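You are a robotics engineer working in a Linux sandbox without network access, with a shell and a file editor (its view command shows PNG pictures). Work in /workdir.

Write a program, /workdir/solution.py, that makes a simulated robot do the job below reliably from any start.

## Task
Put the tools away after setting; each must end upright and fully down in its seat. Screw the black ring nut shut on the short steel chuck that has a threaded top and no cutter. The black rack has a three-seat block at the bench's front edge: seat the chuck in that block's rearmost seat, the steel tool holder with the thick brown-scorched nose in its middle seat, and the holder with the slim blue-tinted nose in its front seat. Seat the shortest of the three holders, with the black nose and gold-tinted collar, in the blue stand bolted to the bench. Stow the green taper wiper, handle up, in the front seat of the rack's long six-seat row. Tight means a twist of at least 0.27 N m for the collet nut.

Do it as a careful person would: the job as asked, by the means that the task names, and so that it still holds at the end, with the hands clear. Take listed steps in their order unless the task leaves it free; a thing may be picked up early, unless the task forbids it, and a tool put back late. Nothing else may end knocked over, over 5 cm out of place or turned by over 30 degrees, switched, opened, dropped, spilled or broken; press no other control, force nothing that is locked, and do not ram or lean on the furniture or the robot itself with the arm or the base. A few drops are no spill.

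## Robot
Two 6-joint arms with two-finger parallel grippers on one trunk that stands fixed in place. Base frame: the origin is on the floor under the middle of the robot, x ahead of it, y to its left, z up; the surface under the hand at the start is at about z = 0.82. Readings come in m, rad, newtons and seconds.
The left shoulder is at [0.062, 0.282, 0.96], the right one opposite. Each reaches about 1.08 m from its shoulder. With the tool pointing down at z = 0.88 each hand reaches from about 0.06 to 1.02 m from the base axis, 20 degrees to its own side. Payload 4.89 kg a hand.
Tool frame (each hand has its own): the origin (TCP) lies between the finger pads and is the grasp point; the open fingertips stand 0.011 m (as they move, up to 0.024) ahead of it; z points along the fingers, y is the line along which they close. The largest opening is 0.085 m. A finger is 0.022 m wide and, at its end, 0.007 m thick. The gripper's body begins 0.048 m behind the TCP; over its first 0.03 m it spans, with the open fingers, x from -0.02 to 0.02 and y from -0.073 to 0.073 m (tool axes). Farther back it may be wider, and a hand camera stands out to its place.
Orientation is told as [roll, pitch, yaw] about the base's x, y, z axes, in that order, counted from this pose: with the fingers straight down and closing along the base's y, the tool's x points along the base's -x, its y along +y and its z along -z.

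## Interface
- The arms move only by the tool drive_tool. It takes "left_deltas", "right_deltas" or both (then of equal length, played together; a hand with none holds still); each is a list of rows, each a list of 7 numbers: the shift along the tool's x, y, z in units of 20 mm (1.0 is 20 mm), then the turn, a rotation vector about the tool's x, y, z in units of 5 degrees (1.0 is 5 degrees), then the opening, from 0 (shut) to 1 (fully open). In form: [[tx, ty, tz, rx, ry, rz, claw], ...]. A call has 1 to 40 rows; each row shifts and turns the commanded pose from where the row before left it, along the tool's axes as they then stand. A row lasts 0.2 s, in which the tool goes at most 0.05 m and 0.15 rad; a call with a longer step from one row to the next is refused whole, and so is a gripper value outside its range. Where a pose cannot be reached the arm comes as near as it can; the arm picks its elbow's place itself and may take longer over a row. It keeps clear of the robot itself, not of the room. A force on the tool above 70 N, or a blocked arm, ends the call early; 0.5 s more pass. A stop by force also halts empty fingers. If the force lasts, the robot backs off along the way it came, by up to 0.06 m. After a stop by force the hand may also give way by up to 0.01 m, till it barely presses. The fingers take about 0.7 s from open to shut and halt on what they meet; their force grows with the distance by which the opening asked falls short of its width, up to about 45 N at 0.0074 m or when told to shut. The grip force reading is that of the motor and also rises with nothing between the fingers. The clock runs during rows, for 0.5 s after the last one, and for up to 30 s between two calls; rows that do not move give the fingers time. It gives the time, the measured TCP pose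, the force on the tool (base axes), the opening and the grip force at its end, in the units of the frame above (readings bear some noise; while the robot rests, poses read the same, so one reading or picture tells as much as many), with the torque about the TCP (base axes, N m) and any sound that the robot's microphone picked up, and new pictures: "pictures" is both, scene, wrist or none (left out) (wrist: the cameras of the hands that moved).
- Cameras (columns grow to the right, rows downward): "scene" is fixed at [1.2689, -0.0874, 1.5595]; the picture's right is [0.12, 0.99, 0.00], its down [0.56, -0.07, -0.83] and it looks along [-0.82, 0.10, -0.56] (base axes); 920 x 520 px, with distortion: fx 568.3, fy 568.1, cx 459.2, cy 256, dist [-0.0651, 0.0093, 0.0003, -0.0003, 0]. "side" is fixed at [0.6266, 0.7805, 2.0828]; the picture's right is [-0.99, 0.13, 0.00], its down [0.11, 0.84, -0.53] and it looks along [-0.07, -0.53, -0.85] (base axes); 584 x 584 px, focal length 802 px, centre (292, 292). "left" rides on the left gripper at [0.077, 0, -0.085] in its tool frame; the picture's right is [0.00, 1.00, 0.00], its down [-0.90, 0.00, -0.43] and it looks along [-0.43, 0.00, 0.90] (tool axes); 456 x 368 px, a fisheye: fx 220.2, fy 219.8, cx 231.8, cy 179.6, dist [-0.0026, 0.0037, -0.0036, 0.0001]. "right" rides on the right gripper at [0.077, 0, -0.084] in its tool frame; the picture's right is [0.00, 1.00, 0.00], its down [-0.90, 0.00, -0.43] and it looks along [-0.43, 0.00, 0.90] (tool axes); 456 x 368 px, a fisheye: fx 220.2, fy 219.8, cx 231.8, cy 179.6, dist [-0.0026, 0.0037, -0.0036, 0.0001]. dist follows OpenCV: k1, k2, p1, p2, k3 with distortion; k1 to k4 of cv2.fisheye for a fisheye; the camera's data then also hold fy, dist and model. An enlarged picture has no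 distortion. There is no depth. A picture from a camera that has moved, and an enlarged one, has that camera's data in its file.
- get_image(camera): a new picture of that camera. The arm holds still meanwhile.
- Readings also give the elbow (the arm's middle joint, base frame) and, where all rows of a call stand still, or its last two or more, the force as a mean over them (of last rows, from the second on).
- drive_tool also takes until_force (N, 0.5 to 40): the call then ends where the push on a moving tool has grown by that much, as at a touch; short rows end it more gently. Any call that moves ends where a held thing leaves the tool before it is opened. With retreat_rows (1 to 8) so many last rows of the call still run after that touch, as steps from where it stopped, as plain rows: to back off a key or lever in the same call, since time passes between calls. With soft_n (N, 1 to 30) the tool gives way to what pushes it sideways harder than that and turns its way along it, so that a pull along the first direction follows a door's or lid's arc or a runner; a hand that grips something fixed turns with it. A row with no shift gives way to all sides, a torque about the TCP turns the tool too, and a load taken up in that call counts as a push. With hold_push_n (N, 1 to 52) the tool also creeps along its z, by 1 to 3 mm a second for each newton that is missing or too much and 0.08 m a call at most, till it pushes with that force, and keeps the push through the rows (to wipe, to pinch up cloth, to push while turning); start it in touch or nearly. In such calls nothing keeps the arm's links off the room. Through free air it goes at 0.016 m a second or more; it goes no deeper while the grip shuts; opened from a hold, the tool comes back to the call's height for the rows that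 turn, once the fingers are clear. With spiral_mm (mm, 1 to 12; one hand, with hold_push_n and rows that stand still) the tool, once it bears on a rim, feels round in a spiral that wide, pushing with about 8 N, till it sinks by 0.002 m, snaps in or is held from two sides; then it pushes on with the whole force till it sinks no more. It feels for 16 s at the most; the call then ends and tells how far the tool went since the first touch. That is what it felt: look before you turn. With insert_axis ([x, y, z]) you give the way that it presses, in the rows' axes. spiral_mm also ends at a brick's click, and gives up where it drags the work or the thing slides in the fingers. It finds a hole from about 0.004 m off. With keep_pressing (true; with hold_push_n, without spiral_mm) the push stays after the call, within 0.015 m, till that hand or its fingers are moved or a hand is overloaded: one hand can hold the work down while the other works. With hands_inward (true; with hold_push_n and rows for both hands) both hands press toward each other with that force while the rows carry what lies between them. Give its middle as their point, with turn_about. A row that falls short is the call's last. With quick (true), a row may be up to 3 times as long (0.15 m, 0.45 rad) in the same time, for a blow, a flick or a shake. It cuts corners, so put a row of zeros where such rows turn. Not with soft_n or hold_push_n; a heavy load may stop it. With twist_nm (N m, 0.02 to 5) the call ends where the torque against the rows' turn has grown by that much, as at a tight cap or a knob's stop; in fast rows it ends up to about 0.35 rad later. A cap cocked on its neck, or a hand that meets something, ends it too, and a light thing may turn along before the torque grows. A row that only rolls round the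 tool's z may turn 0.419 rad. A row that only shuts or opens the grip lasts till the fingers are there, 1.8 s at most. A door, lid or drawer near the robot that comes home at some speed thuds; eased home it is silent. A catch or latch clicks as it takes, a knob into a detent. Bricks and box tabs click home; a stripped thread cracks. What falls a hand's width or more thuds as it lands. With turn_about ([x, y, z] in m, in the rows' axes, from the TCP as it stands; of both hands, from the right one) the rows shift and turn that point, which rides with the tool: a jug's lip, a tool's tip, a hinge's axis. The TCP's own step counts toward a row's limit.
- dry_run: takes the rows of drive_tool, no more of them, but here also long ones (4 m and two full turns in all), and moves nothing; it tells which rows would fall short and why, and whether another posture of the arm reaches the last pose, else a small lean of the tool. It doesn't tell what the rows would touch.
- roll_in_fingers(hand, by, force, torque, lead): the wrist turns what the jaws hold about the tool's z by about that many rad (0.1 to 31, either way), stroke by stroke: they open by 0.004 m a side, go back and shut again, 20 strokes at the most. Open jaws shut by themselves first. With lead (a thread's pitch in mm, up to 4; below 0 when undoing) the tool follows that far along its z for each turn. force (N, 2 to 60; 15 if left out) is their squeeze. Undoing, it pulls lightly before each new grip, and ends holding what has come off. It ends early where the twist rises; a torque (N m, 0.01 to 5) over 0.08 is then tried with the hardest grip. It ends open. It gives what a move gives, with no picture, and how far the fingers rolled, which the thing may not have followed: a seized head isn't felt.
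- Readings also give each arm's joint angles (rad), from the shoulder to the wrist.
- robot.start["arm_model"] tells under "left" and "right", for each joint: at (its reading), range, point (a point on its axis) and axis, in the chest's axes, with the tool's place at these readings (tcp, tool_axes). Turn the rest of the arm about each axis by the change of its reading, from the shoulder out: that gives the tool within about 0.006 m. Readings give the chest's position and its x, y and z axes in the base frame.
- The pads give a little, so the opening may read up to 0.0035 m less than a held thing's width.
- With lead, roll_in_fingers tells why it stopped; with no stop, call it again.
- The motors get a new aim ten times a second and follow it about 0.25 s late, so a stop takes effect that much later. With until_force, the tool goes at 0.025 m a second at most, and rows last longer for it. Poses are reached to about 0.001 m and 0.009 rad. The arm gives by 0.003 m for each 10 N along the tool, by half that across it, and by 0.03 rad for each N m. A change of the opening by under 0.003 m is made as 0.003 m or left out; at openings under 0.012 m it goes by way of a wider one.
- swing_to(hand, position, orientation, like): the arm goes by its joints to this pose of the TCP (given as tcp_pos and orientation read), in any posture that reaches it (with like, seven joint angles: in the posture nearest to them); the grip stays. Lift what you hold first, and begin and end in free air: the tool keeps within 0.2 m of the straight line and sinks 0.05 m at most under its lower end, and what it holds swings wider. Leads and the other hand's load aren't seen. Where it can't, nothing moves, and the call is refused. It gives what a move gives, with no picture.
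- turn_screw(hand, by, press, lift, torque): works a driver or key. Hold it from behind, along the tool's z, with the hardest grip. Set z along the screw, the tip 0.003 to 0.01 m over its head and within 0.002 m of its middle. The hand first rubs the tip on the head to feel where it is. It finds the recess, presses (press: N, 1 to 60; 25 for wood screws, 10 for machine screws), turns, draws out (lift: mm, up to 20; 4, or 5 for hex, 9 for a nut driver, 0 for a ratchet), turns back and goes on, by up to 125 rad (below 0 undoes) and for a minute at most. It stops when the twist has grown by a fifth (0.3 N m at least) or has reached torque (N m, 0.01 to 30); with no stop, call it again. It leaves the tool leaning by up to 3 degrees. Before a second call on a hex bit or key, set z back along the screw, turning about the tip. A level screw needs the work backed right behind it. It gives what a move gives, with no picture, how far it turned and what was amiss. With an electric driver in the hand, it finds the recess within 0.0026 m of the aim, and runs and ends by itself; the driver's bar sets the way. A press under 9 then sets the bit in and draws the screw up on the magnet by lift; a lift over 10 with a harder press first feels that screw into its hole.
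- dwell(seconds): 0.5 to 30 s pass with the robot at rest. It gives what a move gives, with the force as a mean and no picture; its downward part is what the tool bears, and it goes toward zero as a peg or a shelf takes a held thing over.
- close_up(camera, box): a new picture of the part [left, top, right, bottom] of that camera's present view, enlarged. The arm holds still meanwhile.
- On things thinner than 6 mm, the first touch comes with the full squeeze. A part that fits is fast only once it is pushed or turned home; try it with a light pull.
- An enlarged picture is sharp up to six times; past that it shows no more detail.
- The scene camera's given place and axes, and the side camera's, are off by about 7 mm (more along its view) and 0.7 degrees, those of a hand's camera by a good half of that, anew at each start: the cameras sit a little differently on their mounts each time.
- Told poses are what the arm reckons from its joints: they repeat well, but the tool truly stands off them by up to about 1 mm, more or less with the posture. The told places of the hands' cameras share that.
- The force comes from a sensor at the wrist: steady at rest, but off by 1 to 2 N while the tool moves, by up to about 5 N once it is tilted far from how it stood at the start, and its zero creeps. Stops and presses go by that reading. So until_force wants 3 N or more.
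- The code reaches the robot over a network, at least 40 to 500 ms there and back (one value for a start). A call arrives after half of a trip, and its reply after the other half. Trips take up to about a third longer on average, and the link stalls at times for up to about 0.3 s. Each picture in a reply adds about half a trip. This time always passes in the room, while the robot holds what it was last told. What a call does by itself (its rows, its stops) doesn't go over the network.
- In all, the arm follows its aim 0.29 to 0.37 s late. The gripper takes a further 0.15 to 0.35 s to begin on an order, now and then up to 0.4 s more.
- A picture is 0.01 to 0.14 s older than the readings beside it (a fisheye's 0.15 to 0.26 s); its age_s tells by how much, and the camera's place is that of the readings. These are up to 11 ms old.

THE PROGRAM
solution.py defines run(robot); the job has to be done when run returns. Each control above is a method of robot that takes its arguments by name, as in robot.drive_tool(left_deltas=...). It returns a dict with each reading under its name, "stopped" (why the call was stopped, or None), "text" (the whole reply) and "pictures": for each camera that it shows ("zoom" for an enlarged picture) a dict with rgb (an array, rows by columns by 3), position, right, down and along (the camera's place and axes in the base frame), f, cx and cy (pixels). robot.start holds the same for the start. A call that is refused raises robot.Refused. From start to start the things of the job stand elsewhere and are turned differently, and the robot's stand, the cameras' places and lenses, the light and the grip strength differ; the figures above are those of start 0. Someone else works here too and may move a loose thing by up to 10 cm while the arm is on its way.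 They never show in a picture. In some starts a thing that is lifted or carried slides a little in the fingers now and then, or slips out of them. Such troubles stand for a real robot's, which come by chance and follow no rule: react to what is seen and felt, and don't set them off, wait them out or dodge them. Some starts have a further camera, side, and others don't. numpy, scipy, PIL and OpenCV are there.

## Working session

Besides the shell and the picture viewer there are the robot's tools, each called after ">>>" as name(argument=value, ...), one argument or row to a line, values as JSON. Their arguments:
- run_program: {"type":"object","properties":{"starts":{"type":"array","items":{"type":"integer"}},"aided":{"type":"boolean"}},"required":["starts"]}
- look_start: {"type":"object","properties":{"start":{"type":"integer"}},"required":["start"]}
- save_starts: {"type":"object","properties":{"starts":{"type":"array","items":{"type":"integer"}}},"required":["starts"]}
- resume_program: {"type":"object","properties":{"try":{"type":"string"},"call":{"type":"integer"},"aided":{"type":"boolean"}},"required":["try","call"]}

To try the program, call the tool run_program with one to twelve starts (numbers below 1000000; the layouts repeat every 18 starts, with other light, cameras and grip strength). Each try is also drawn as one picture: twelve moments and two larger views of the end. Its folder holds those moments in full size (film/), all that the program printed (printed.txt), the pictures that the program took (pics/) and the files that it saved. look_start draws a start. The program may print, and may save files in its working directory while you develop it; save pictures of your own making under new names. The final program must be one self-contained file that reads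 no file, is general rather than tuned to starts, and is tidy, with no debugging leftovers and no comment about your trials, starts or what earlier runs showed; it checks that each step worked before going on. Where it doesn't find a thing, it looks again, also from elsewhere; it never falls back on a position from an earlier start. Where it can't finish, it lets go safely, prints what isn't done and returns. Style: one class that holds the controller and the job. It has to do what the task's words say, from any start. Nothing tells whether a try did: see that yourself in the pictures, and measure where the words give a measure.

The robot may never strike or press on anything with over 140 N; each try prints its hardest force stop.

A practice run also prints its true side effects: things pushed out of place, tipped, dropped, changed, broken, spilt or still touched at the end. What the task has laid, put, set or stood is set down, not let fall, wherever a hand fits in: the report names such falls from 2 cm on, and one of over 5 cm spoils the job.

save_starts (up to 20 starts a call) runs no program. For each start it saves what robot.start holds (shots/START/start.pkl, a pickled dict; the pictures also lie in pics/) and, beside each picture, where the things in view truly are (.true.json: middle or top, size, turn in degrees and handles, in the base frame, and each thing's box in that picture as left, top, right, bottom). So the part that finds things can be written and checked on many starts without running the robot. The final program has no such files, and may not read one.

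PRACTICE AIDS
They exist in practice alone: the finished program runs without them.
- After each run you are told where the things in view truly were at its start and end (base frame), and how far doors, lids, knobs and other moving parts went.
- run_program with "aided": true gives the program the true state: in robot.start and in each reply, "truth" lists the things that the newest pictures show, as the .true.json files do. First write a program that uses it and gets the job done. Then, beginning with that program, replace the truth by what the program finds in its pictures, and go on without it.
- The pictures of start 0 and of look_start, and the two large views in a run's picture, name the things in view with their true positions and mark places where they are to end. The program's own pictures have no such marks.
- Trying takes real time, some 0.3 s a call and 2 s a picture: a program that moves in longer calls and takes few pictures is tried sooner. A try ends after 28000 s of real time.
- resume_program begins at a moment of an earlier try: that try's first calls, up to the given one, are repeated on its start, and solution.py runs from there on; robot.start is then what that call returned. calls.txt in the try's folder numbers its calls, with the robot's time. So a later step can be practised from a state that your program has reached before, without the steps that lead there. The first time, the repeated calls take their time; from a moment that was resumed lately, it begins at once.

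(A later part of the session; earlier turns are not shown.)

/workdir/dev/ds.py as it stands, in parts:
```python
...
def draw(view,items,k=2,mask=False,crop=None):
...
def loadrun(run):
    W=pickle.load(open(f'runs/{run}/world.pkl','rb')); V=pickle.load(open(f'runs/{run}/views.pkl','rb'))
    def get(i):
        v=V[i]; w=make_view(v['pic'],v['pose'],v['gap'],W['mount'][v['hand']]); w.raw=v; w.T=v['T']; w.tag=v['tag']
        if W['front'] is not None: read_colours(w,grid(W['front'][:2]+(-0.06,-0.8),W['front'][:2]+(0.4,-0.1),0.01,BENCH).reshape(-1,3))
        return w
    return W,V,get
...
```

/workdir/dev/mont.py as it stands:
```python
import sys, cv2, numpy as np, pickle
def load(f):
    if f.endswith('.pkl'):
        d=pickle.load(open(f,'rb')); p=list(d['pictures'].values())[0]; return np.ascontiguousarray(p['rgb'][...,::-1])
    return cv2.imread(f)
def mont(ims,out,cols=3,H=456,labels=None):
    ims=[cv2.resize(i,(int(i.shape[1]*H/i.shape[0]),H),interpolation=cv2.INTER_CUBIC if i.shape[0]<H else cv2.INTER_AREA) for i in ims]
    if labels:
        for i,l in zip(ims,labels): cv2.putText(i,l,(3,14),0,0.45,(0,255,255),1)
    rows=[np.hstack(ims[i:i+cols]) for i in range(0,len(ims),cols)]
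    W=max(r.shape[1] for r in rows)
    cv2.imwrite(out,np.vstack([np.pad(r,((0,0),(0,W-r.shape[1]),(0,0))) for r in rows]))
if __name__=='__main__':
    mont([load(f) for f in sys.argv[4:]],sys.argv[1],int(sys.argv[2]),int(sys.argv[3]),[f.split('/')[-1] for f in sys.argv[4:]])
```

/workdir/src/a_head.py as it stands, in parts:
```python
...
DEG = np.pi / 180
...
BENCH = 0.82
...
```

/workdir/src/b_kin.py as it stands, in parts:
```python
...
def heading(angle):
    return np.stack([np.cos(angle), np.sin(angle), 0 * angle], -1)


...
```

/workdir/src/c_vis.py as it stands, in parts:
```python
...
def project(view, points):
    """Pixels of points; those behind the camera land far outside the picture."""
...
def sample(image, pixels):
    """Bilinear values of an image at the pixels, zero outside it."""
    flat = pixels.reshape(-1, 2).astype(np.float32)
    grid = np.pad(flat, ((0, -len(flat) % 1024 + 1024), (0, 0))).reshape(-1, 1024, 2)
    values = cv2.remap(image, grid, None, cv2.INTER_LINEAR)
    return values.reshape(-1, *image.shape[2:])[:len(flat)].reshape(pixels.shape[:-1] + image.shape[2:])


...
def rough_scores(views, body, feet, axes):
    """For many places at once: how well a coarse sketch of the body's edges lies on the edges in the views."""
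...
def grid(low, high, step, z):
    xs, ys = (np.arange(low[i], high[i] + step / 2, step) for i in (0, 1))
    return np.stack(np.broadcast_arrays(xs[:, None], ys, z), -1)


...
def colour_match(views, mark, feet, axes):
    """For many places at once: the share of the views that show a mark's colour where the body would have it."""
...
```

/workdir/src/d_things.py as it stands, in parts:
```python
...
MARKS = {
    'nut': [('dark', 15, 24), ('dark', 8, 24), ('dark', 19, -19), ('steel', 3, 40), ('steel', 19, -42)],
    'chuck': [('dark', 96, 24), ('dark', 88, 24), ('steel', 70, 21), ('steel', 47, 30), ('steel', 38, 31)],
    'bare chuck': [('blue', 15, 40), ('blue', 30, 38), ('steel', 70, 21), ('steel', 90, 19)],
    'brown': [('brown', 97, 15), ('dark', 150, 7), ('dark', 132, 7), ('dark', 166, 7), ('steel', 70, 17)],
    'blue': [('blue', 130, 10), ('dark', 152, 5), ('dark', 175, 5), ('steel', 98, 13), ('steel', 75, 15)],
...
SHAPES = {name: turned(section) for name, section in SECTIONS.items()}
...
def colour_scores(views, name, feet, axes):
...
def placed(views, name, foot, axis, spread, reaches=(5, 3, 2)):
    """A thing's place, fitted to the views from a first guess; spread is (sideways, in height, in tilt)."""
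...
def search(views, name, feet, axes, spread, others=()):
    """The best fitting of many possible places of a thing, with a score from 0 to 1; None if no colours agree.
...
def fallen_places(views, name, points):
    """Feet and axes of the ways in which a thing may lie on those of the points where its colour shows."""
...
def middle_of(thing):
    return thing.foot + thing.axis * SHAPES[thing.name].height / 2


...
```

View /workdir/tmp/o.png

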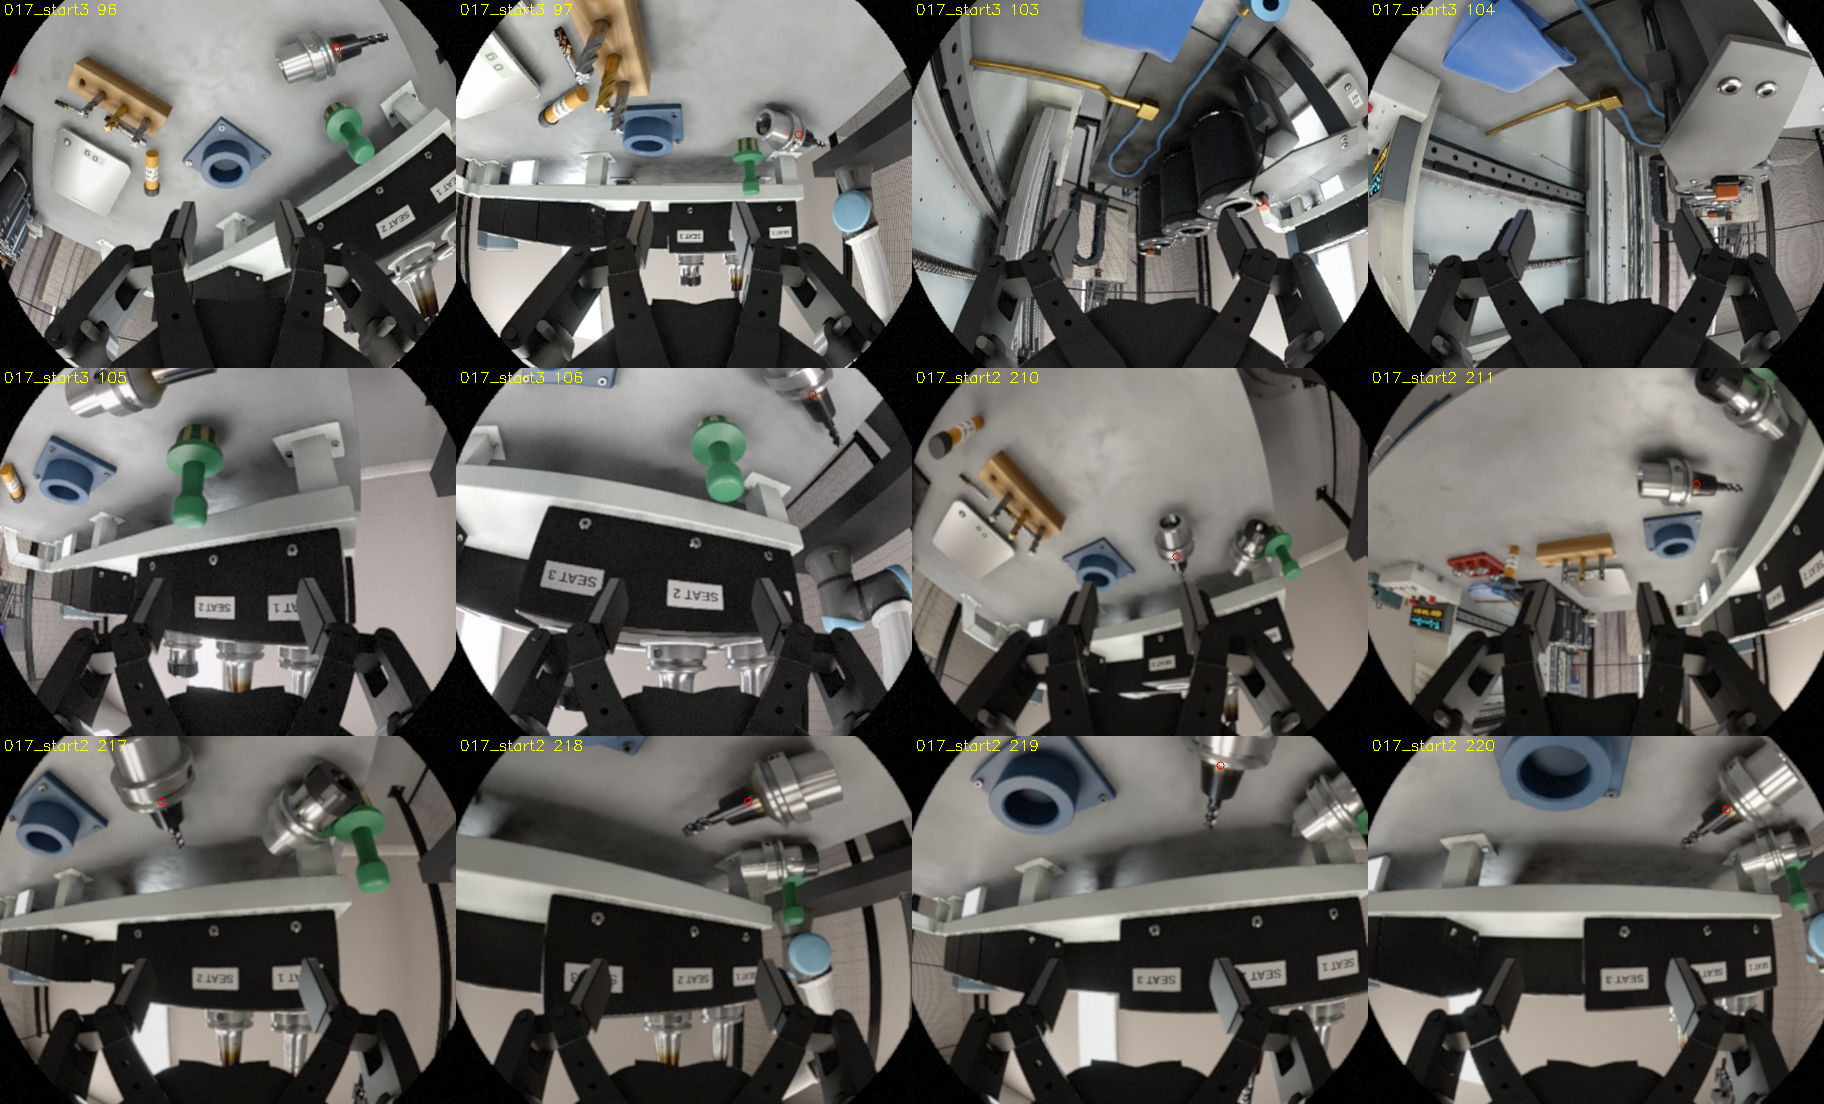

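```bash
cd /workdir; cat > tmp/c2.py <<'E'
exec(open('dev/ds.py').read())
for run,name,a,b in (('017_start3','black',96,98),('017_start3','black',98,103),('017_start2','black',210,212),('017_start2','black',212,217),('017_start2','black',217,219),('015_start5','black',84,86)):
    W,V,get=loadrun(run); views=[get(i) for i in range(a,b)]; c=np.array(V[a+1]['T'][name]['centre']); t0=time.time()
    print(V[a+1]['T'][name])
    # true place by brute force
    axes=heading(np.arange(0,360,3)*DEG); feet=c-axes*0.077
    r=rough_scores(views,SHAPES[name],feet,axes); i=r.argmax()
    t=placed(views,name,feet[i],axes[i],(0.003,0.003,0.05))
    print(' TRUE rough %.2f edges %.2f'%(r[i],t.edges),t.axis,'marks',[round(float(colour_match(views,m,t.foot[None],t.axis[None])[0]),2) for m in MARKS[name]],'col %.2f'%colour_scores(views,name,t.foot[None],t.axis[None])[0])
    p=grid(c-0.17,c+0.17,0.003,BENCH).reshape(-1,3)
    f,ax=fallen_places(views,name,p); d=np.linalg.norm(f-t.foot,axis=1)+0.1*np.linalg.norm(ax-t.axis,axis=1); print('  nearest cand',d.min())
    s=search(views,name,f,ax,(0.008,0.008,0.15)); print('  ',run,name,middle_of(s)-c,s.axis,'%.2f %.2f'%(s.edges,s.score),'%.1fs'%(time.time()-t0))
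E
python tmp/c2.py
```

```text
{'name': 'tool holder', 'centre': [0.481, 0.099, 0.852], 'size': [0.063, 0.063, 0.154], 'yaw': -114.0, 'tilt': 90, 'foot_top_z': [0.818, 0.885]}
 TRUE rough 0.47 edges 0.48 [-0.916  0.402 -0.009] marks [0.48, 0.48, 0.47, 0.45, 0.95] col 0.54
  nearest cand 0.002700761615693448
   017_start3 black [ 0.     0.002 -0.   ] [-0.915  0.402 -0.009] 0.48 0.26 2.1s
{'name': 'tool holder', 'centre': [0.481, 0.099, 0.852], 'size': [0.063, 0.063, 0.154], 'yaw': -114.0, 'tilt': 90, 'foot_top_z': [0.818, 0.885]}
 TRUE rough 0.44 edges 0.44 [-0.915  0.403 -0.009] marks [0.71, 0.29, 0.42, 0.58, 0.98] col 0.57
  nearest cand 0.0027975977386675652
   017_start3 black [ 0.001  0.001 -0.   ] [-0.914  0.405 -0.014] 0.44 0.26 3.9s
{'name': 'tool holder', 'centre': [0.664, 0.145, 0.852], 'size': [0.063, 0.063, 0.154], 'yaw': 165.0, 'tilt': 90, 'foot_top_z': [0.808, 0.895]}
 TRUE rough 0.42 edges 0.43 [ 0.255  0.967 -0.008] marks [0.09, 0.89, 0.87, 0.13, 0.95] col 0.47
  nearest cand 0.008535839700229073
   017_start2 black [-0.106  0.131 -0.006] [ 0.901  0.404 -0.158] 0.18 0.15 1.8s
{'name': 'tool holder', 'centre': [0.664, 0.145, 0.852], 'size': [0.063, 0.063, 0.154], 'yaw': 165.0, 'tilt': 90, 'foot_top_z': [0.808, 0.895]}
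 TRUE rough 0.42 edges 0.38 [ 0.265  0.963 -0.044] marks [0.29, 0.72, 0.71, 0.38, 0.98] col 0.56
  nearest cand 0.012107538453437448
   017_start2 black [-0.003 -0.003  0.   ] [ 0.267  0.962 -0.053] 0.38 0.21 4.3s
{'name': 'tool holder', 'centre': [0.664, 0.145, 0.852], 'size': [0.063, 0.063, 0.154], 'yaw': 165.0, 'tilt': 90, 'foot_top_z': [0.808, 0.895]}
 TRUE rough 0.35 edges 0.47 [0.257 0.966 0.   ] marks [0.48, 0.48, 0.48, 0.49, 0.95] col 0.55
  nearest cand 0.008369519042946921
   017_start2 black [-0.083  0.13  -0.001] [ 0.969  0.244 -0.05 ] 0.14 0.12 2.1s
{'name': 'tool holder', 'centre': [0.658, -0.226, 0.852], 'size': [0.063, 0.063, 0.154], 'yaw': -164.0, 'tilt': 90, 'foot_top_z': [0.814, 0.889]}
 TRUE rough 0.48 edges 0.51 [ 0.276 -0.961 -0.007] marks [0.89, 0.25, 0.21, 0.89, 0.95] col 0.62
  nearest cand 0.004154178887599444
   015_start5 black [ 0.     0.001 -0.001] [ 0.276 -0.961 -0.008] 0.51 0.32 1.2s
```

```bash
cd /workdir; cat > tmp/c3.py <<'E'
exec(open('dev/ds.py').read())
rows=[[],[],[]]
for run,i in (('017_start3',96),('017_start3',97),('017_start3',98),('017_start2',210),('017_start2',211),('017_start2',217),('017_start2',218),('015_start5',84)):
    W,V,get=loadrun(run); w=get(i); c=np.array(V[i]['T']['black']['centre']); p=project(w,c)
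    cut=lambda im: cv2.resize(cv2.getRectSubPix(im,(140,140),tuple(map(float,p))),(230,230),interpolation=cv2.INTER_NEAREST)
    bp=project(w,grid(W['front'][:2]+(-0.06,-0.8),W['front'][:2]+(0.4,-0.1),0.01,BENCH).reshape(-1,3)); bp=bp[(sample(w.free,bp)>.9)&(sample(w.busy,bp)<.1)]
    light=(w.log-np.median(sample(w.log,bp),axis=0)).mean(2)
    rows[0].append(cut(w.rgb[...,::-1].copy())); rows[1].append(cut(np.dstack([(w.colours['dark']*255).astype('u1')]*3)))
    rows[2].append(cut(cv2.applyColorMap((np.clip(-light/1.5,0,1)*255).astype('u1'),cv2.COLORMAP_JET)))
cv2.imwrite('tmp/o.png',np.vstack([np.hstack(r) for r in rows]))
E
python tmp/c3.py
```

```text
(no output)
```

View /workdir/tmp/o.png

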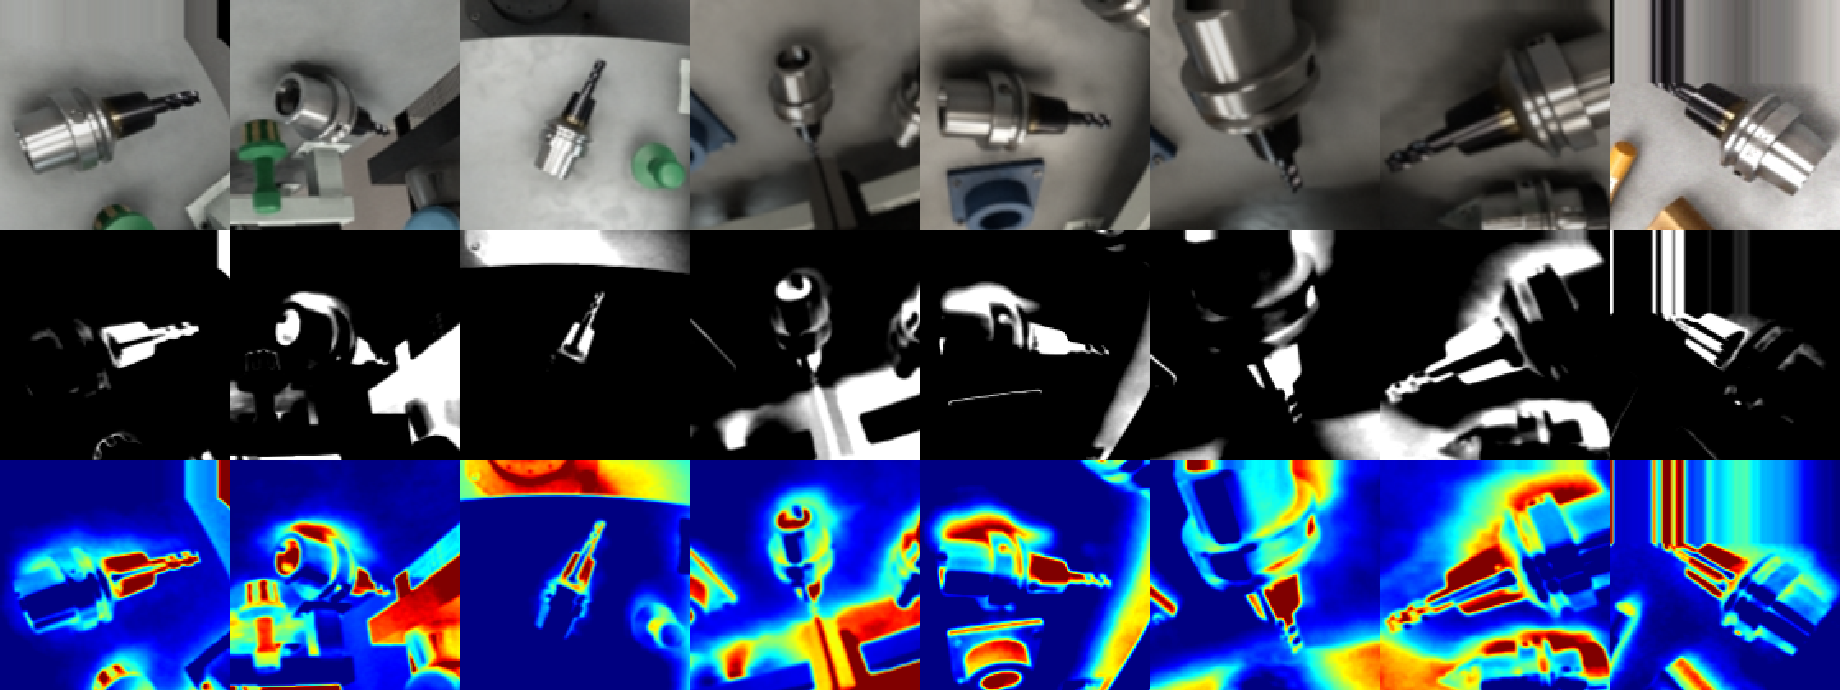

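```bash
cd /workdir; sed -n 520,542p runs/017_start3/log.txt | cut -c1-260; echo; sed -n 216,232p runs/017_start2/log.txt | cut -c1-260; echo; sed -n 496,530p runs/017_start2/log.txt | cut -c1-230
```

```text
#432 look 135 look_around<locate
   #433 t1046 l 15  [0.4613, 0.0902, 1.0324] [ -0.5 -35.1  95.3] F [0.4, -4.8, 0.8] T [0.52, 0.06, -0.01] gap 0.0579 0.0 
#434 look 136 look_around<locate
#434 located wiper [0.489 0.231 0.85 ] [-0.712 -0.702 -0.013] 0.47 err [-0.8 -0.1 -0.4] tilt 90.7 true 90
#434 drag
   #435 t1050 l 1  [0.4613, 0.0902, 1.0324] [ -0.5 -35.   95.2] F [0.5, -4.9, 1.1] T [0.51, 0.08, 0.01] gap 0.0579 0.0 
   #436 t1053 l 15  [0.4286, 0.1581, 0.9609] [ 4.8 -0.7 44.8] F [0.3, -1.8, 0.3] T [0.27, 0.04, 0.0] gap 0.0579 0.1 
#437 look 137 recheck<recheck
#437 recheck wiper [-0.4 -0.2 -0. ] err [-1.2 -0.3 -0.4] tilt 90.7 true 90
   #438 t1055 l 5  [0.4247, 0.1629, 0.9052] [ 4.4 -0.5 44.3] F [0.4, -1.2, 0.0] T [0.22, 0.05, 0.02] gap 0.0579 0.0 
#439 look 138 recheck<recheck
#439 recheck wiper [ 0.2  0.2 -0. ] err [-1.  -0.  -0.4] tilt 90.7 true 90
   #440 t1059 l 12 {'until_force': 7} [0.4248, 0.1637, 0.8647] [ 4.3 -1.1 44.7] F [0.1, -1.3, 1.0] T [0.18, 0.05, 0.01] gap 0.0579 0.0 
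   #441 t1060 l 2  [0.4225, 0.1647, 0.8618] [ 4.6 -0.8 44.6] F [0.8, -1.0, 1.1] T [0.2, 0.06, 0.0] gap 0.0579 0.1 
   #442 t1061 l 2  [0.423, 0.1645, 0.8619] [ 4.6 -0.8 44.5] F [-1.0, -1.6, 2.7] T [0.16, 0.04, -0.03] gap 0.0579 0.1 
   #443 t1063 l 2  [0.4161, 0.1648, 0.8697] [ 4.3 -0.9 44.4] F [0.8, -0.7, 0.7] T [0.18, 0.07, 0.01] gap 0.0579 0.2 stopped in row 2 (left hand): the arm was blocked (forearm on something outside); the comm
#443 MISHAP a move was stopped: stopped in row 2 (left hand): the arm was blocked (forearm on something outside); the commanded pose is now the measured one
   #445 t1066 l 1  [0.4159, 0.1647, 0.8701] [ 4.4 -0.8 44.4] F [0.0, -1.6, 1.1] T [0.22, 0.1, -0.03] gap 0.0579 0.1 
   #446 t1068 l 7  [0.4187, 0.1602, 0.9398] [ 4.4 -0.9 44.4] F [0.1, -1.6, 0.2] T [0.26, 0.01, 0.0] gap 0.0579 0.0 
   #447 t1070 l 9  [0.3995, 0.1754, 1.0519] [ -0.1 -20.1  19.8] F [-0.2, 0.1, -0.8] T [0.05, -0.05, -0.03] gap 0.0579 0.1 
#448 look 139 look_around<locate
   #449 t1074 l 15  [0.4603, 0.0897, 1.0311] [  0.  -34.9  94.9] F [1.0, -5.1, 1.1] T [0.55, 0.15, 0.04] gap 0.0579 0.0 
#450 look 140 look_around<locate

   #189 t451 r 13  [0.4988, 0.0667, 1.0094] [ -0.1 -50.2  78.5] F [-1.1, 2.3, -0.8] T [-0.08, -0.14, -0.22] gap 0.0847 0.0 
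#190 look 54 look_around<locate
#190 located chuck [0.569 0.239 0.852] [-0.554 -0.832 -0.016] 0.37 err [-2.2 -1.8  0.5] tilt 90.9 true 90
#190 drag
   #191 t458 r 1  [0.4989, 0.0667, 1.0093] [ -0.1 -50.1  78.4] F [-0.6, 2.1, -0.7] T [-0.07, -0.1, -0.17] gap 0.0739 0.1 
   #192 t460 r 11  [0.4947, 0.1405, 0.9518] [ -3.7 -15.8  57.4] F [-0.9, 0.8, 0.3] T [-0.12, -0.11, -0.07] gap 0.0739 0.0 
#193 look 55 recheck<recheck
#193 recheck chuck [ 0.5  0.6 -0. ] err [-1.7 -1.2  0.5] tilt 90.9 true 90
   #194 t463 r 5  [0.5073, 0.1518, 0.8992] [ -3.7 -15.9  57.4] F [-0.2, 0.7, 0.9] T [-0.11, -0.02, -0.05] gap 0.0739 0.1 
#195 look 56 recheck<recheck
#195 recheck chuck [ 0.4 -0.  -0. ] err [-1.3 -1.2  0.5] tilt 90.9 true 90
   #196 t466 r 12 {'until_force': 7} [0.5139, 0.1578, 0.8721] [ -3.6 -15.9  57.4] F [0.8, 0.1, 3.0] T [-0.05, 0.08, -0.03] gap 0.0739 0.1 stopped in row 11 (right hand): the force on the tool changed by as much as was asked; the
#196 MISHAP the hand met something on its way to the chuck
   #198 t468 r 1  [0.5134, 0.1571, 0.8722] [ -3.6 -15.9  57.3] F [0.4, 0.6, 3.1] T [-0.05, 0.04, -0.08] gap 0.0739 0.2 
   #199 t470 r 7  [0.4993, 0.1435, 0.9388] [ -3.7 -15.9  57.4] F [-0.1, 0.6, 0.2] T [-0.08, 0.0, -0.07] gap 0.0739 0.1 
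   #200 t476 r 22  [0.2967, -0.5179, 1.2704] [-0.1  0.  -0.4] F [-0.5, 1.5, -0.1] T [-0.16, -0.09, -0.01] gap 0.0739 0.0 
   #201 t480 l 16  [0.486, 0.1956, 1.0538] [  0.2 -20.1   0.1] F [-1.0, 0.1, 0.5] T [0.02, -0.1, 0.02] gap 0.05 0.0 

#413 located brown [ 0.59  -0.315  0.851] [-0.391 -0.92  -0.002] 0.44 err [-1.4 -1.3 -0.9] tilt 90.1 true 90
   #414 t967 r 1  [0.4841, -0.3185, 1.0325] [  0.2 -34.9 -47.5] F [-0.5, 0.9, 1.2] T [-0.01, 0.01, -0.02] gap 0.0851 0.1 
   #415 t972 r 21  [0.5427, -0.4153, 0.9346] [   3.9   36.9 -110.5] F [0.5, 1.3, 0.1] T [-0.16, 0.06, -0.06] gap 0.0851 0.1 
#416 look 127 recheck<recheck
#416 recheck brown [-0.1 -0.2 -0. ] err [-1.5 -1.5 -0.9] tilt 90.1 true 90
   #417 t974 r 5  [0.5573, -0.3851, 0.8908] [   3.9   36.9 -110.5] F [-0.1, 1.4, 0.2] T [-0.15, -0.02, -0.09] gap 0.0851 0.0 
#418 look 128 recheck<recheck
#418 recheck brown [-0.  -0.2 -0. ] err [-1.5 -1.7 -0.9] tilt 90.1 true 90
   #419 t978 r 12 {'until_force': 7} [0.5701, -0.3615, 0.8558] [   3.7   36.9 -111. ] F [-1.1, 1.8, 0.4] T [-0.24, -0.11, -0.19] gap 0.0851 0.0 
   #420 t980 r 1  [0.5703, -0.3617, 0.8558] [   3.7   36.9 -111.1] F [-0.2, 1.8, 0.4] T [-0.24, -0.02, -0.15] gap 0.0623 22.1 
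   #421 t982 r 6  [0.5694, -0.3619, 0.8756] [   3.7   36.6 -111.1] F [-0.2, 2.1, -9.7] T [-0.28, 0.04, -0.15] gap 0.0619 21.5 
   #422 t984 r 4  [0.5695, -0.3623, 0.9059] [   3.7   36.9 -111.1] F [-0.3, 2.2, -10.4] T [-0.27, -0.04, -0.17] gap 0.0619 22.3 
   #423 t992 r 37  [0.5936, -0.3091, 0.906] [  0.9 -52.8 -50.5] F [0.0, 0.4, -9.2] T [0.31, 0.22, 0.0] gap 0.0619 22.0 
   #424 t995 r 18 {'until_force': 14} [0.5935, -0.3087, 0.8758] [  1.1 -52.9 -50.8] F [-0.5, 1.6, -4.9] T [0.3, 0.26, -0.04] gap 0.0619 21.6 stopped in row 11 (right hand): the force on the tool changed by as much as was asked; th
   #425 t996 r 1  [0.5938, -0.309, 0.8759] [  1.1 -52.8 -50.8] F [-0.1, 0.3, 2.6] T [0.27, 0.19, 0.0] gap 0.0851 0.1 
   #426 t999 r 8  [0.5417, -0.2488, 0.9357] [  1.1 -52.8 -50.7] F [0.5, 1.2, 2.2] T [0.19, 0.2, -0.11] gap 0.0851 0.0 
   #427 t1001 r 9  [0.5533, -0.2784, 1.1167] [  0.1 -20.1 -38.6] F [-0.4, 0.4, 1.2] T [-0.01, -0.02, -0.01] gap 0.0851 0.2 
#428 look 129 look_around<locate
   #429 t1006 r 16  [0.5705, -0.3607, 1.1155] [  0.1 -20.3  61.3] F [-0.2, 0.9, 0.8] T [-0.14, -0.01, -0.05] gap 0.0851 0.0 
#430 look 130 look_around<locate
   #431 t1010 r 8  [0.6031, -0.4419, 1.0528] [  0.1 -19.8  24.7] F [-0.1, 1.1, 1.4] T [-0.18, 0.08, -0.05] gap 0.0851 0.0 
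#432 look 131 look_around<locate
   #433 t1014 r 16  [0.6375, -0.3659, 1.0535] [  0.3 -20.3 -74.7] F [-0.5, 0.0, 1.0] T [0.07, -0.05, 0.04] gap 0.0851 0.0 
#434 look 132 look_around<locate
#434 located brown [ 0.606 -0.346  0.853] [ 0.541 -0.841 -0.02 ] 0.40 err [-1.1 -0.7 -1.2] tilt 91.1 true 90
   #435 t1018 r 1  [0.6375, -0.366, 1.0535] [  0.3 -20.3 -74.7] F [-0.5, 0.1, 0.7] T [0.05, -0.05, 0.04] gap 0.0851 0.0 
   #436 t1022 r 13  [0.6693, -0.4371, 0.9336] [ -3.8  38.1 -59.8] F [-0.3, 0.9, -1.5] T [0.05, 0.01, -0.04] gap 0.0851 0.1 
#437 look 133 recheck<recheck
#437 recheck brown [ 0.3 -0.7 -0. ] err [-0.8 -1.4 -1.2] tilt 91.1 true 90
   #438 t1024 r 5  [0.6496, -0.4105, 0.8909] [ -3.9  38.1 -59.8] F [-0.3, 0.6, -1.8] T [0.11, 0.02, -0.01] gap 0.0851 0.1 
#439 look 134 recheck<recheck
#439 recheck brown [ 0.   0.1 -0. ] err [-0.8 -1.3 -1.2] tilt 91.1 true 90
   #440 t1028 r 12 {'until_force': 7} [0.6328, -0.3878, 0.8548] [ -3.3  38.3 -58.9] F [0.2, 0.5, -0.9] T [0.05, 0.01, 0.01] gap 0.0851 0.0 
   #441 t1030 r 1  [0.6331, -0.3876, 0.8551] [ -3.3  38.1 -58.9] F [-0.2, 0.6, -0.9] T [-0.04, -0.01, -0.01] gap 0.0629 21.8 
   #442 t1032 r 6  [0.6334, -0.3875, 0.8747] [ -3.2  38.  -58.8] F [-0.5, 0.6, -11.0] T [-0.07, -0.09, -0.05] gap 0.0619 21.1 
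```

```bash
cd /workdir; grep -n "#121 MISHAP" runs/017_start13/log.txt; awk '/#102 MISHAP/,/#121 MISHAP/' runs/017_start13/log.txt | cut -c1-230; echo;  awk '/#354 MISHAP/,/#395 MISHAP/' runs/017_start12/log.txt | cut -c1-230
```

```text
145:#121 MISHAP the hand met something on its way to the collet nut
#102 MISHAP the hand met something on its way to the collet nut
   #104 t214 r 1  [0.6134, -0.1058, 0.8843] [ 0.7 42.1 -3.2] F [-1.6, -0.7, 0.5] T [0.11, -0.2, -0.11] gap 0.0731 0.1 
   #105 t216 r 7  [0.6595, -0.1095, 0.936] [ 0.7 42.1 -3.2] F [-1.7, -0.3, 0.5] T [0.08, -0.22, -0.09] gap 0.0731 0.1 
   #106 t221 r 19  [0.301, -0.5194, 1.2707] [-0.2  0.2  0. ] F [-0.2, 0.0, -0.5] T [0.01, -0.04, -0.01] gap 0.0731 0.0 
   #107 t225 l 19  [0.7232, 0.1209, 1.0211] [  0.  -20.1   0.7] F [0.0, 0.6, -0.3] T [-0.07, -0.01, -0.03] gap 0.0505 0.0 
#108 look 38 look_around<measure_chuck
   #109 t231 l 22  [0.7183, 0.1185, 1.0226] [   0.1  -20.2 -149.2] F [-0.9, -1.3, 0.4] T [0.15, -0.15, -0.01] gap 0.0505 0.0 
#110 look 39 look_around<measure_chuck
#110 chuck err [1.1 0.5 0.4] tilt 0.0 true 0
   #111 t234 l 9  [0.5961, -0.0559, 1.0325] [  -0.3  -19.9 -120.9] F [-0.6, -1.6, 0.7] T [0.23, -0.13, 0.0] gap 0.0505 0.2 
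#112 look 40 look_around<locate
   #113 t238 l 15  [0.4968, -0.0281, 1.0129] [ -0.1 -35.  -45.9] F [-0.7, -0.9, -0.1] T [0.11, -0.16, 0.08] gap 0.0505 0.1 
#114 look 41 look_around<locate
#114 located nut [ 0.57  -0.102  0.842] [-0.  0. -1.] 0.49 err [0.5 0.7 0.1] tilt 180.0 true 180
   #115 t245 l 20  [0.3487, 0.5795, 1.3301] [-0.1 -0.4  0.1] F [0.0, -0.8, -0.3] T [0.12, 0.0, 0.01] gap 0.0505 0.0 
   #116 t246 r 1  [0.3011, -0.5193, 1.2707] [-0.2  0.2  0. ] F [0.1, -0.7, 0.1] T [0.1, -0.01, 0.02] gap 0.0731 0.1 
   #117 t251 r 19  [0.6511, -0.1072, 0.9199] [ 0.  44.8 -3.5] F [-1.8, -0.4, 0.8] T [0.09, -0.26, -0.07] gap 0.0731 0.1 
#118 look 42 recheck<recheck
#118 recheck nut [-0.1 -1.1 -0. ] err [ 0.4 -0.4  0.1] tilt 180.0 true 180
   #119 t252 r 5  [0.6141, -0.105, 0.8849] [ 0.7 42.4 -3.5] F [2.0, 0.5, 16.2] T [0.11, -1.6, -0.05] gap 0.0731 0.0 
#120 look 43 recheck<recheck
#120 recheck nut [-0.6 -0.5 -0. ] err [-0.2 -1.   0.1] tilt 180.0 true 180
   #121 t254 r 13 {'until_force': 7} [0.612, -0.1053, 0.8836] [ 1.  41.2 -3.2] F [-2.0, 0.1, 1.1] T [0.04, -0.27, -0.06] gap 0.0731 0.1 stopped in row 3 (right hand): the force on the tool changed by as much as was asked; the 
#121 MISHAP the hand met something on its way to the collet nut

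#354 MISHAP DROP black
#356 look 103 look_at_held<look_at_held
#356 held black shift [ 0. -0.  0.] turn 0.0 err [ 3.3 23.5 77. ] tilt 1.0 true 18
   #357 t861 r 6  [0.5401, -0.1103, 0.946] [  0.7 -44.  -23.1] F [1.5, 2.3, 0.5] T [-0.19, 0.21, -0.29] gap 0.0 27.3 stopped in row 6 (right hand): the held thing left the tool; the commanded pose is now the
#357 MISHAP2 the black-nosed holder slipped in the fingers
   #359 t864 r 1  [0.5401, -0.1104, 0.946] [  0.8 -43.9 -23.2] F [1.6, 2.6, 0.7] T [-0.21, 0.23, -0.34] gap 0.0499 0.1 
   #360 t866 r 7  [0.4893, -0.0935, 1.0523] [ -0.1 -20.1 -17.2] F [0.1, 0.9, -0.2] T [-0.1, 0.0, -0.06] gap 0.0499 0.1 
#361 look 104 look_around<locate
   #362 t870 r 16  [0.5357, -0.1645, 1.0532] [ -0.2 -20.1  82.6] F [-1.6, 1.0, 0.7] T [-0.16, -0.2, -0.07] gap 0.0499 0.1 
#363 look 105 look_around<locate
   #364 t877 r 1  [0.5356, -0.1645, 1.0531] [ -0.2 -20.1  82.6] F [-1.8, 0.8, 0.9] T [-0.15, -0.23, -0.09] gap 0.0848 0.1 
   #365 t881 r 16  [0.561, -0.0269, 1.2082] [-0.2  0.2  0. ] F [-0.9, -0.5, 0.5] T [0.07, -0.12, -0.01] gap 0.0848 0.1 
#366 look 106 look_from<overview
   #367 t883 r 8  [0.602, -0.2265, 1.2081] [0.  0.2 0.1] F [-1.2, 0.6, 1.4] T [-0.07, -0.16, 0.0] gap 0.0848 0.0 
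#368 look 107 look_from<overview
   #369 t886 r 9  [0.5817, -0.457, 1.2086] [ 0.2 -0.2  0.1] F [-0.8, 0.3, 0.7] T [-0.05, -0.11, -0.01] gap 0.0848 0.0 
#370 look 108 look_from<overview
   #371 t889 r 8  [0.3921, -0.3766, 1.2085] [ -0.2 -19.9   0.2] F [-0.2, 1.1, 0.7] T [-0.14, -0.01, -0.07] gap 0.0848 0.1 
#372 look 109 look_from<overview
   #373 t892 r 11  [0.3925, -0.0765, 1.2087] [ -0.2 -20.   -0.2] F [-0.5, 1.0, 0.8] T [-0.13, -0.03, -0.05] gap 0.0848 0.1 
#374 look 110 look_from<overview
   #375 t915 r 22  [0.9484, -0.5773, 1.0389] [  0.  -50.2  18.9] F [0.4, 2.8, 0.2] T [-0.26, 0.03, -0.34] gap 0.0848 0.1 
#376 look 111 look_around<locate
   #377 t918 r 12  [0.998, -0.4743, 1.074] [  0.1 -35.  -31. ] F [0.8, 0.5, 0.3] T [-0.02, 0.11, -0.11] gap 0.0848 0.1 
#378 look 112 look_around<locate
   #379 t930 r 21  [0.5073, 0.0394, 0.9994] [  0.1 -49.9  76.2] F [-1.0, 0.6, 1.9] T [-0.25, -0.04, -0.11] gap 0.0848 0.0 
#380 look 113 look_around<wider_looks
   #381 t933 r 10  [0.6301, 0.064, 0.9991] [  0.1 -49.9 126.3] F [-3.0, -0.2, 1.0] T [-0.07, -0.35, -0.23] gap 0.0848 0.1 
#382 look 114 look_around<wider_looks
   #383 t945 r 11  [0.6285, 0.0436, 0.9978] [  0.3 -50.1  68.7] F [-0.5, 1.6, 1.4] T [-0.29, 0.03, -0.11] gap 0.0848 0.0 
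#384 look 115 look_around<wider_looks
   #385 t948 r 10  [0.7532, 0.0542, 0.999] [ -0.4 -49.7 119.7] F [-2.0, 0.0, 1.3] T [-0.13, -0.23, -0.14] gap 0.0848 0.0 
#386 look 116 look_around<wider_looks
   #387 t963 r 21  [0.4397, 0.3052, 1.2181] [  0.3 -50.   62.3] F [-1.1, 1.4, 2.1] T [-0.32, 0.02, -0.17] gap 0.0848 0.0 
#388 look 117 look_around<locate
   #389 t965 r 10  [0.4031, 0.3526, 1.2177] [  0.  -50.   38.7] F [0.5, 1.6, 1.0] T [-0.19, 0.12, -0.12] gap 0.0848 0.1 
#389 MISHAP the arm fell short of a pose
   #391 t968 r 1  [0.4031, 0.3525, 1.2177] [ -0.1 -50.   38.8] F [0.6, 1.5, 1.2] T [-0.19, 0.15, -0.11] gap 0.0848 0.0 
   #392 t969 r 20  [0.3996, 0.3452, 1.2178] [  0.  -50.   38.8] F [0.0, 2.3, 1.0] T [-0.26, 0.08, -0.23] gap 0.0848 0.1 
#392 MISHAP the arm fell short of a pose
   #394 t971 r 1  [0.3996, 0.3453, 1.2181] [ -0.1 -50.   38.8] F [0.0, 2.6, 0.5] T [-0.26, 0.06, -0.25] gap 0.0848 0.1 
   #395 t972 r 19  [0.3996, 0.3453, 1.2181] [ -0.1 -50.   38.8] F [0.2, 2.6, 0.6] T [-0.27, 0.08, -0.23] gap 0.0848 0.1 
#395 MISHAP the arm fell short of a pose
```

```bash
cd /workdir; cat > tmp/c4.py <<'E'
exec(open('dev/ds.py').read())
W,V,get=loadrun('017_start13')
h=W['heights']; c=W['cells']
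for n,t in V[41]['T'].items(): print(n,t.get('centre',t.get('top')),t.get('size'))
i=np.flatnonzero((c[:,0,0]>0.62)&(c[:,0,0]<0.84)); j=np.flatnonzero((c[0,:,1]>-0.3)&(c[0,:,1]<-0.0))
print('     ',' '.join('%3d'%round(y*100) for y in c[0,j,1]))
for a in i: print('%.3f'%c[a,0,0],' '.join('%3d'%round(x*100) if x else '  .' for x in h[a,j]))
cv2.imwrite('tmp/o.png',np.hstack([draw(get(k),[],k=2) for k in (41,43)]))
E
python tmp/c4.py
```

```text
chuck [0.72, 0.12, 0.882] [0.063, 0.063, 0.098]
wiper [0.435, 0.091, 0.873] [0.06, 0.06, 0.107]
rack seat 7 [0.47, 0.455, 1.008] [0.051, 0.051]
rack seat 3 [0.654, 0.317, 1.008] [0.051, 0.051]
brown [0.532, -0.368, 0.907] [0.063, 0.063, 0.174]
rack seat 2 [0.549, 0.311, 1.008] [0.051, 0.051]
blue [0.519, -0.125, 0.912] [0.063, 0.063, 0.185]
rack seat 1 [0.462, 0.303, 1.008] [0.051, 0.051]
black [0.561, 0.0, 0.897] [0.063, 0.063, 0.154]
stand [0.72, 0.12, 0.832] [0.051, 0.051]
tube cap [0.7, -0.22, 0.906] [0.032, 0.032, 0.018]
nut [0.569, -0.103, 0.831] [0.05, 0.05, 0.022]
end mill tube [0.7, -0.22, 0.866] [0.024, 0.024, 0.092]
12 mm end mill [0.717, -0.099, 0.869] [0.012, 0.012, 0.083]
end mill block [0.719, -0.08, 0.838] [0.16, 0.044, 0.036]
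collet [0.776, -0.34, 0.844] [0.033, 0.031, 0.04]
worn 12 mm end mill [0.781, -0.046, 0.826] [0.012, 0.012, 0.083]
      -30 -29 -28 -27 -26 -25 -24 -23 -22 -21 -20 -19 -18 -17 -16 -15 -14 -13 -12 -11 -10  -9  -8  -7  -6  -5  -4  -3  -2  -1
0.622   .   .   .   .   .   .   .   .   .   .   .   .   .   .   .   .   .   .   .   .   .   .   .   .   .   .   .   .   .   .
0.632   .   .   .   .   .   .   .   .   .   .   .   .   .   .   .   .   .   .   .   .   .   .   .   .   .   .   .   .   .   .
0.642   .   .   .   .   .   .   .   .   .   .   .   .   .   .   .   .   .   .   .   .   .   .   .   .   .   .   .   .   .   .
0.652   .   .   .   .   .   .   .   .   .   .   .   .   .   .   .   .   .   .   .   .   .   .   .   .   .   .   .   .   .   .
0.662   .   .   .   .   .   .   .   .   .   .   .   .   .   .   .   .   .   .   .   .   .   .   .   .   .   .   .   .   1   .
0.672   .   .   .   .   .   .   .   .   .   .   .   .   .   .   .   .   .   .   .   .   .   .   .   .   .   .   .   .   .   .
0.682   .   .   .   .   .   .   .   1   2   .   .   .   .   .   .   .   .   .   1   .   .   .   .   .   .   .   .   .   1   .
0.692   .   .   .   .   .   .   2  10  10  11   .   .   .   1   3   4   5   5   6   6   5   5   5   6   6   4   4   6   3   4
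0.702   2   .   .   .   .   .  10   9   8  11   .   .   .   3   4   4   4   5   5   7   7   7   7   7   7   7   7   6   7   5
0.712   2   .   .   .   .   .   1   8   7   6   .   .   .   .   1   3   4   4   4   5   6   5   7   8   7   8   9   9   9   5
0.722   2   .   .   .   .   .   .   1   2   .   .   .   .   .   .   .   1   2   2   3   4   4   4   4   5   6   7   7   6   5
0.732   2   .   .   .   .   .   .   .   .   .   .   .   .   .   .   .   .   .   .   .   .   1   1   2   3   4   4   4   5   5
0.742   2   .   .   .   .   .   .   .   .   .   .   .   .   .   .   .   .   .   .   .   .   .   .   .   1   2   1   2   2   2
0.752   2   .   .   .   .   .   .   .   .   .   .   .   .   .   .   .   .   .   .   .   .   .   .   .   .   .   .   .   .   .
0.762   2   .   .   .   .   .   .   .   .   .   .   .   .   .   .   .   .   .   .   .   .   .   .   .   .   .   .   .   .   .
0.772   2   .   .   .   .   .   .   .   .   .   .   .   .   .   .   .   .   .   .   .   .   1   2   3   3   3   2   2   2   2
0.782   2   .   .   .   .   .   .   .   .   .   .   .   .   .   .   .   .   .   .   .   .   2   2   2   2   2   2   2   2   2
0.792   2   .   .   .   .   .   .   .   .   .   .   .   .   2   2   3   3   3   1   .   .   .   1   1   1   1   1   1   1   1
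0.802   2   .   .   .   .   .   .   .   .   .   .   .   2   2   2   2   1   1   1   .   .   .   .   .   .   .   .   .   .   .
0.812   .   .   .   .   .   .   .   .   .   .   1   1   1   1   .   .   .   .   .   .   .   .   .   .   .   .   .   .   .   .
0.822   .   .   .   .   .   .   .   .   .   .   .   .   .   .   .   .   .   .   .   .   .   2   5   .   .   4   .   .   .   .
0.832   .   .   .   .   .   .   .   .   .   .   .   .   .   .   1   2   3   4   4   4   4   5   5   4   4   4   4   3   3   2
```

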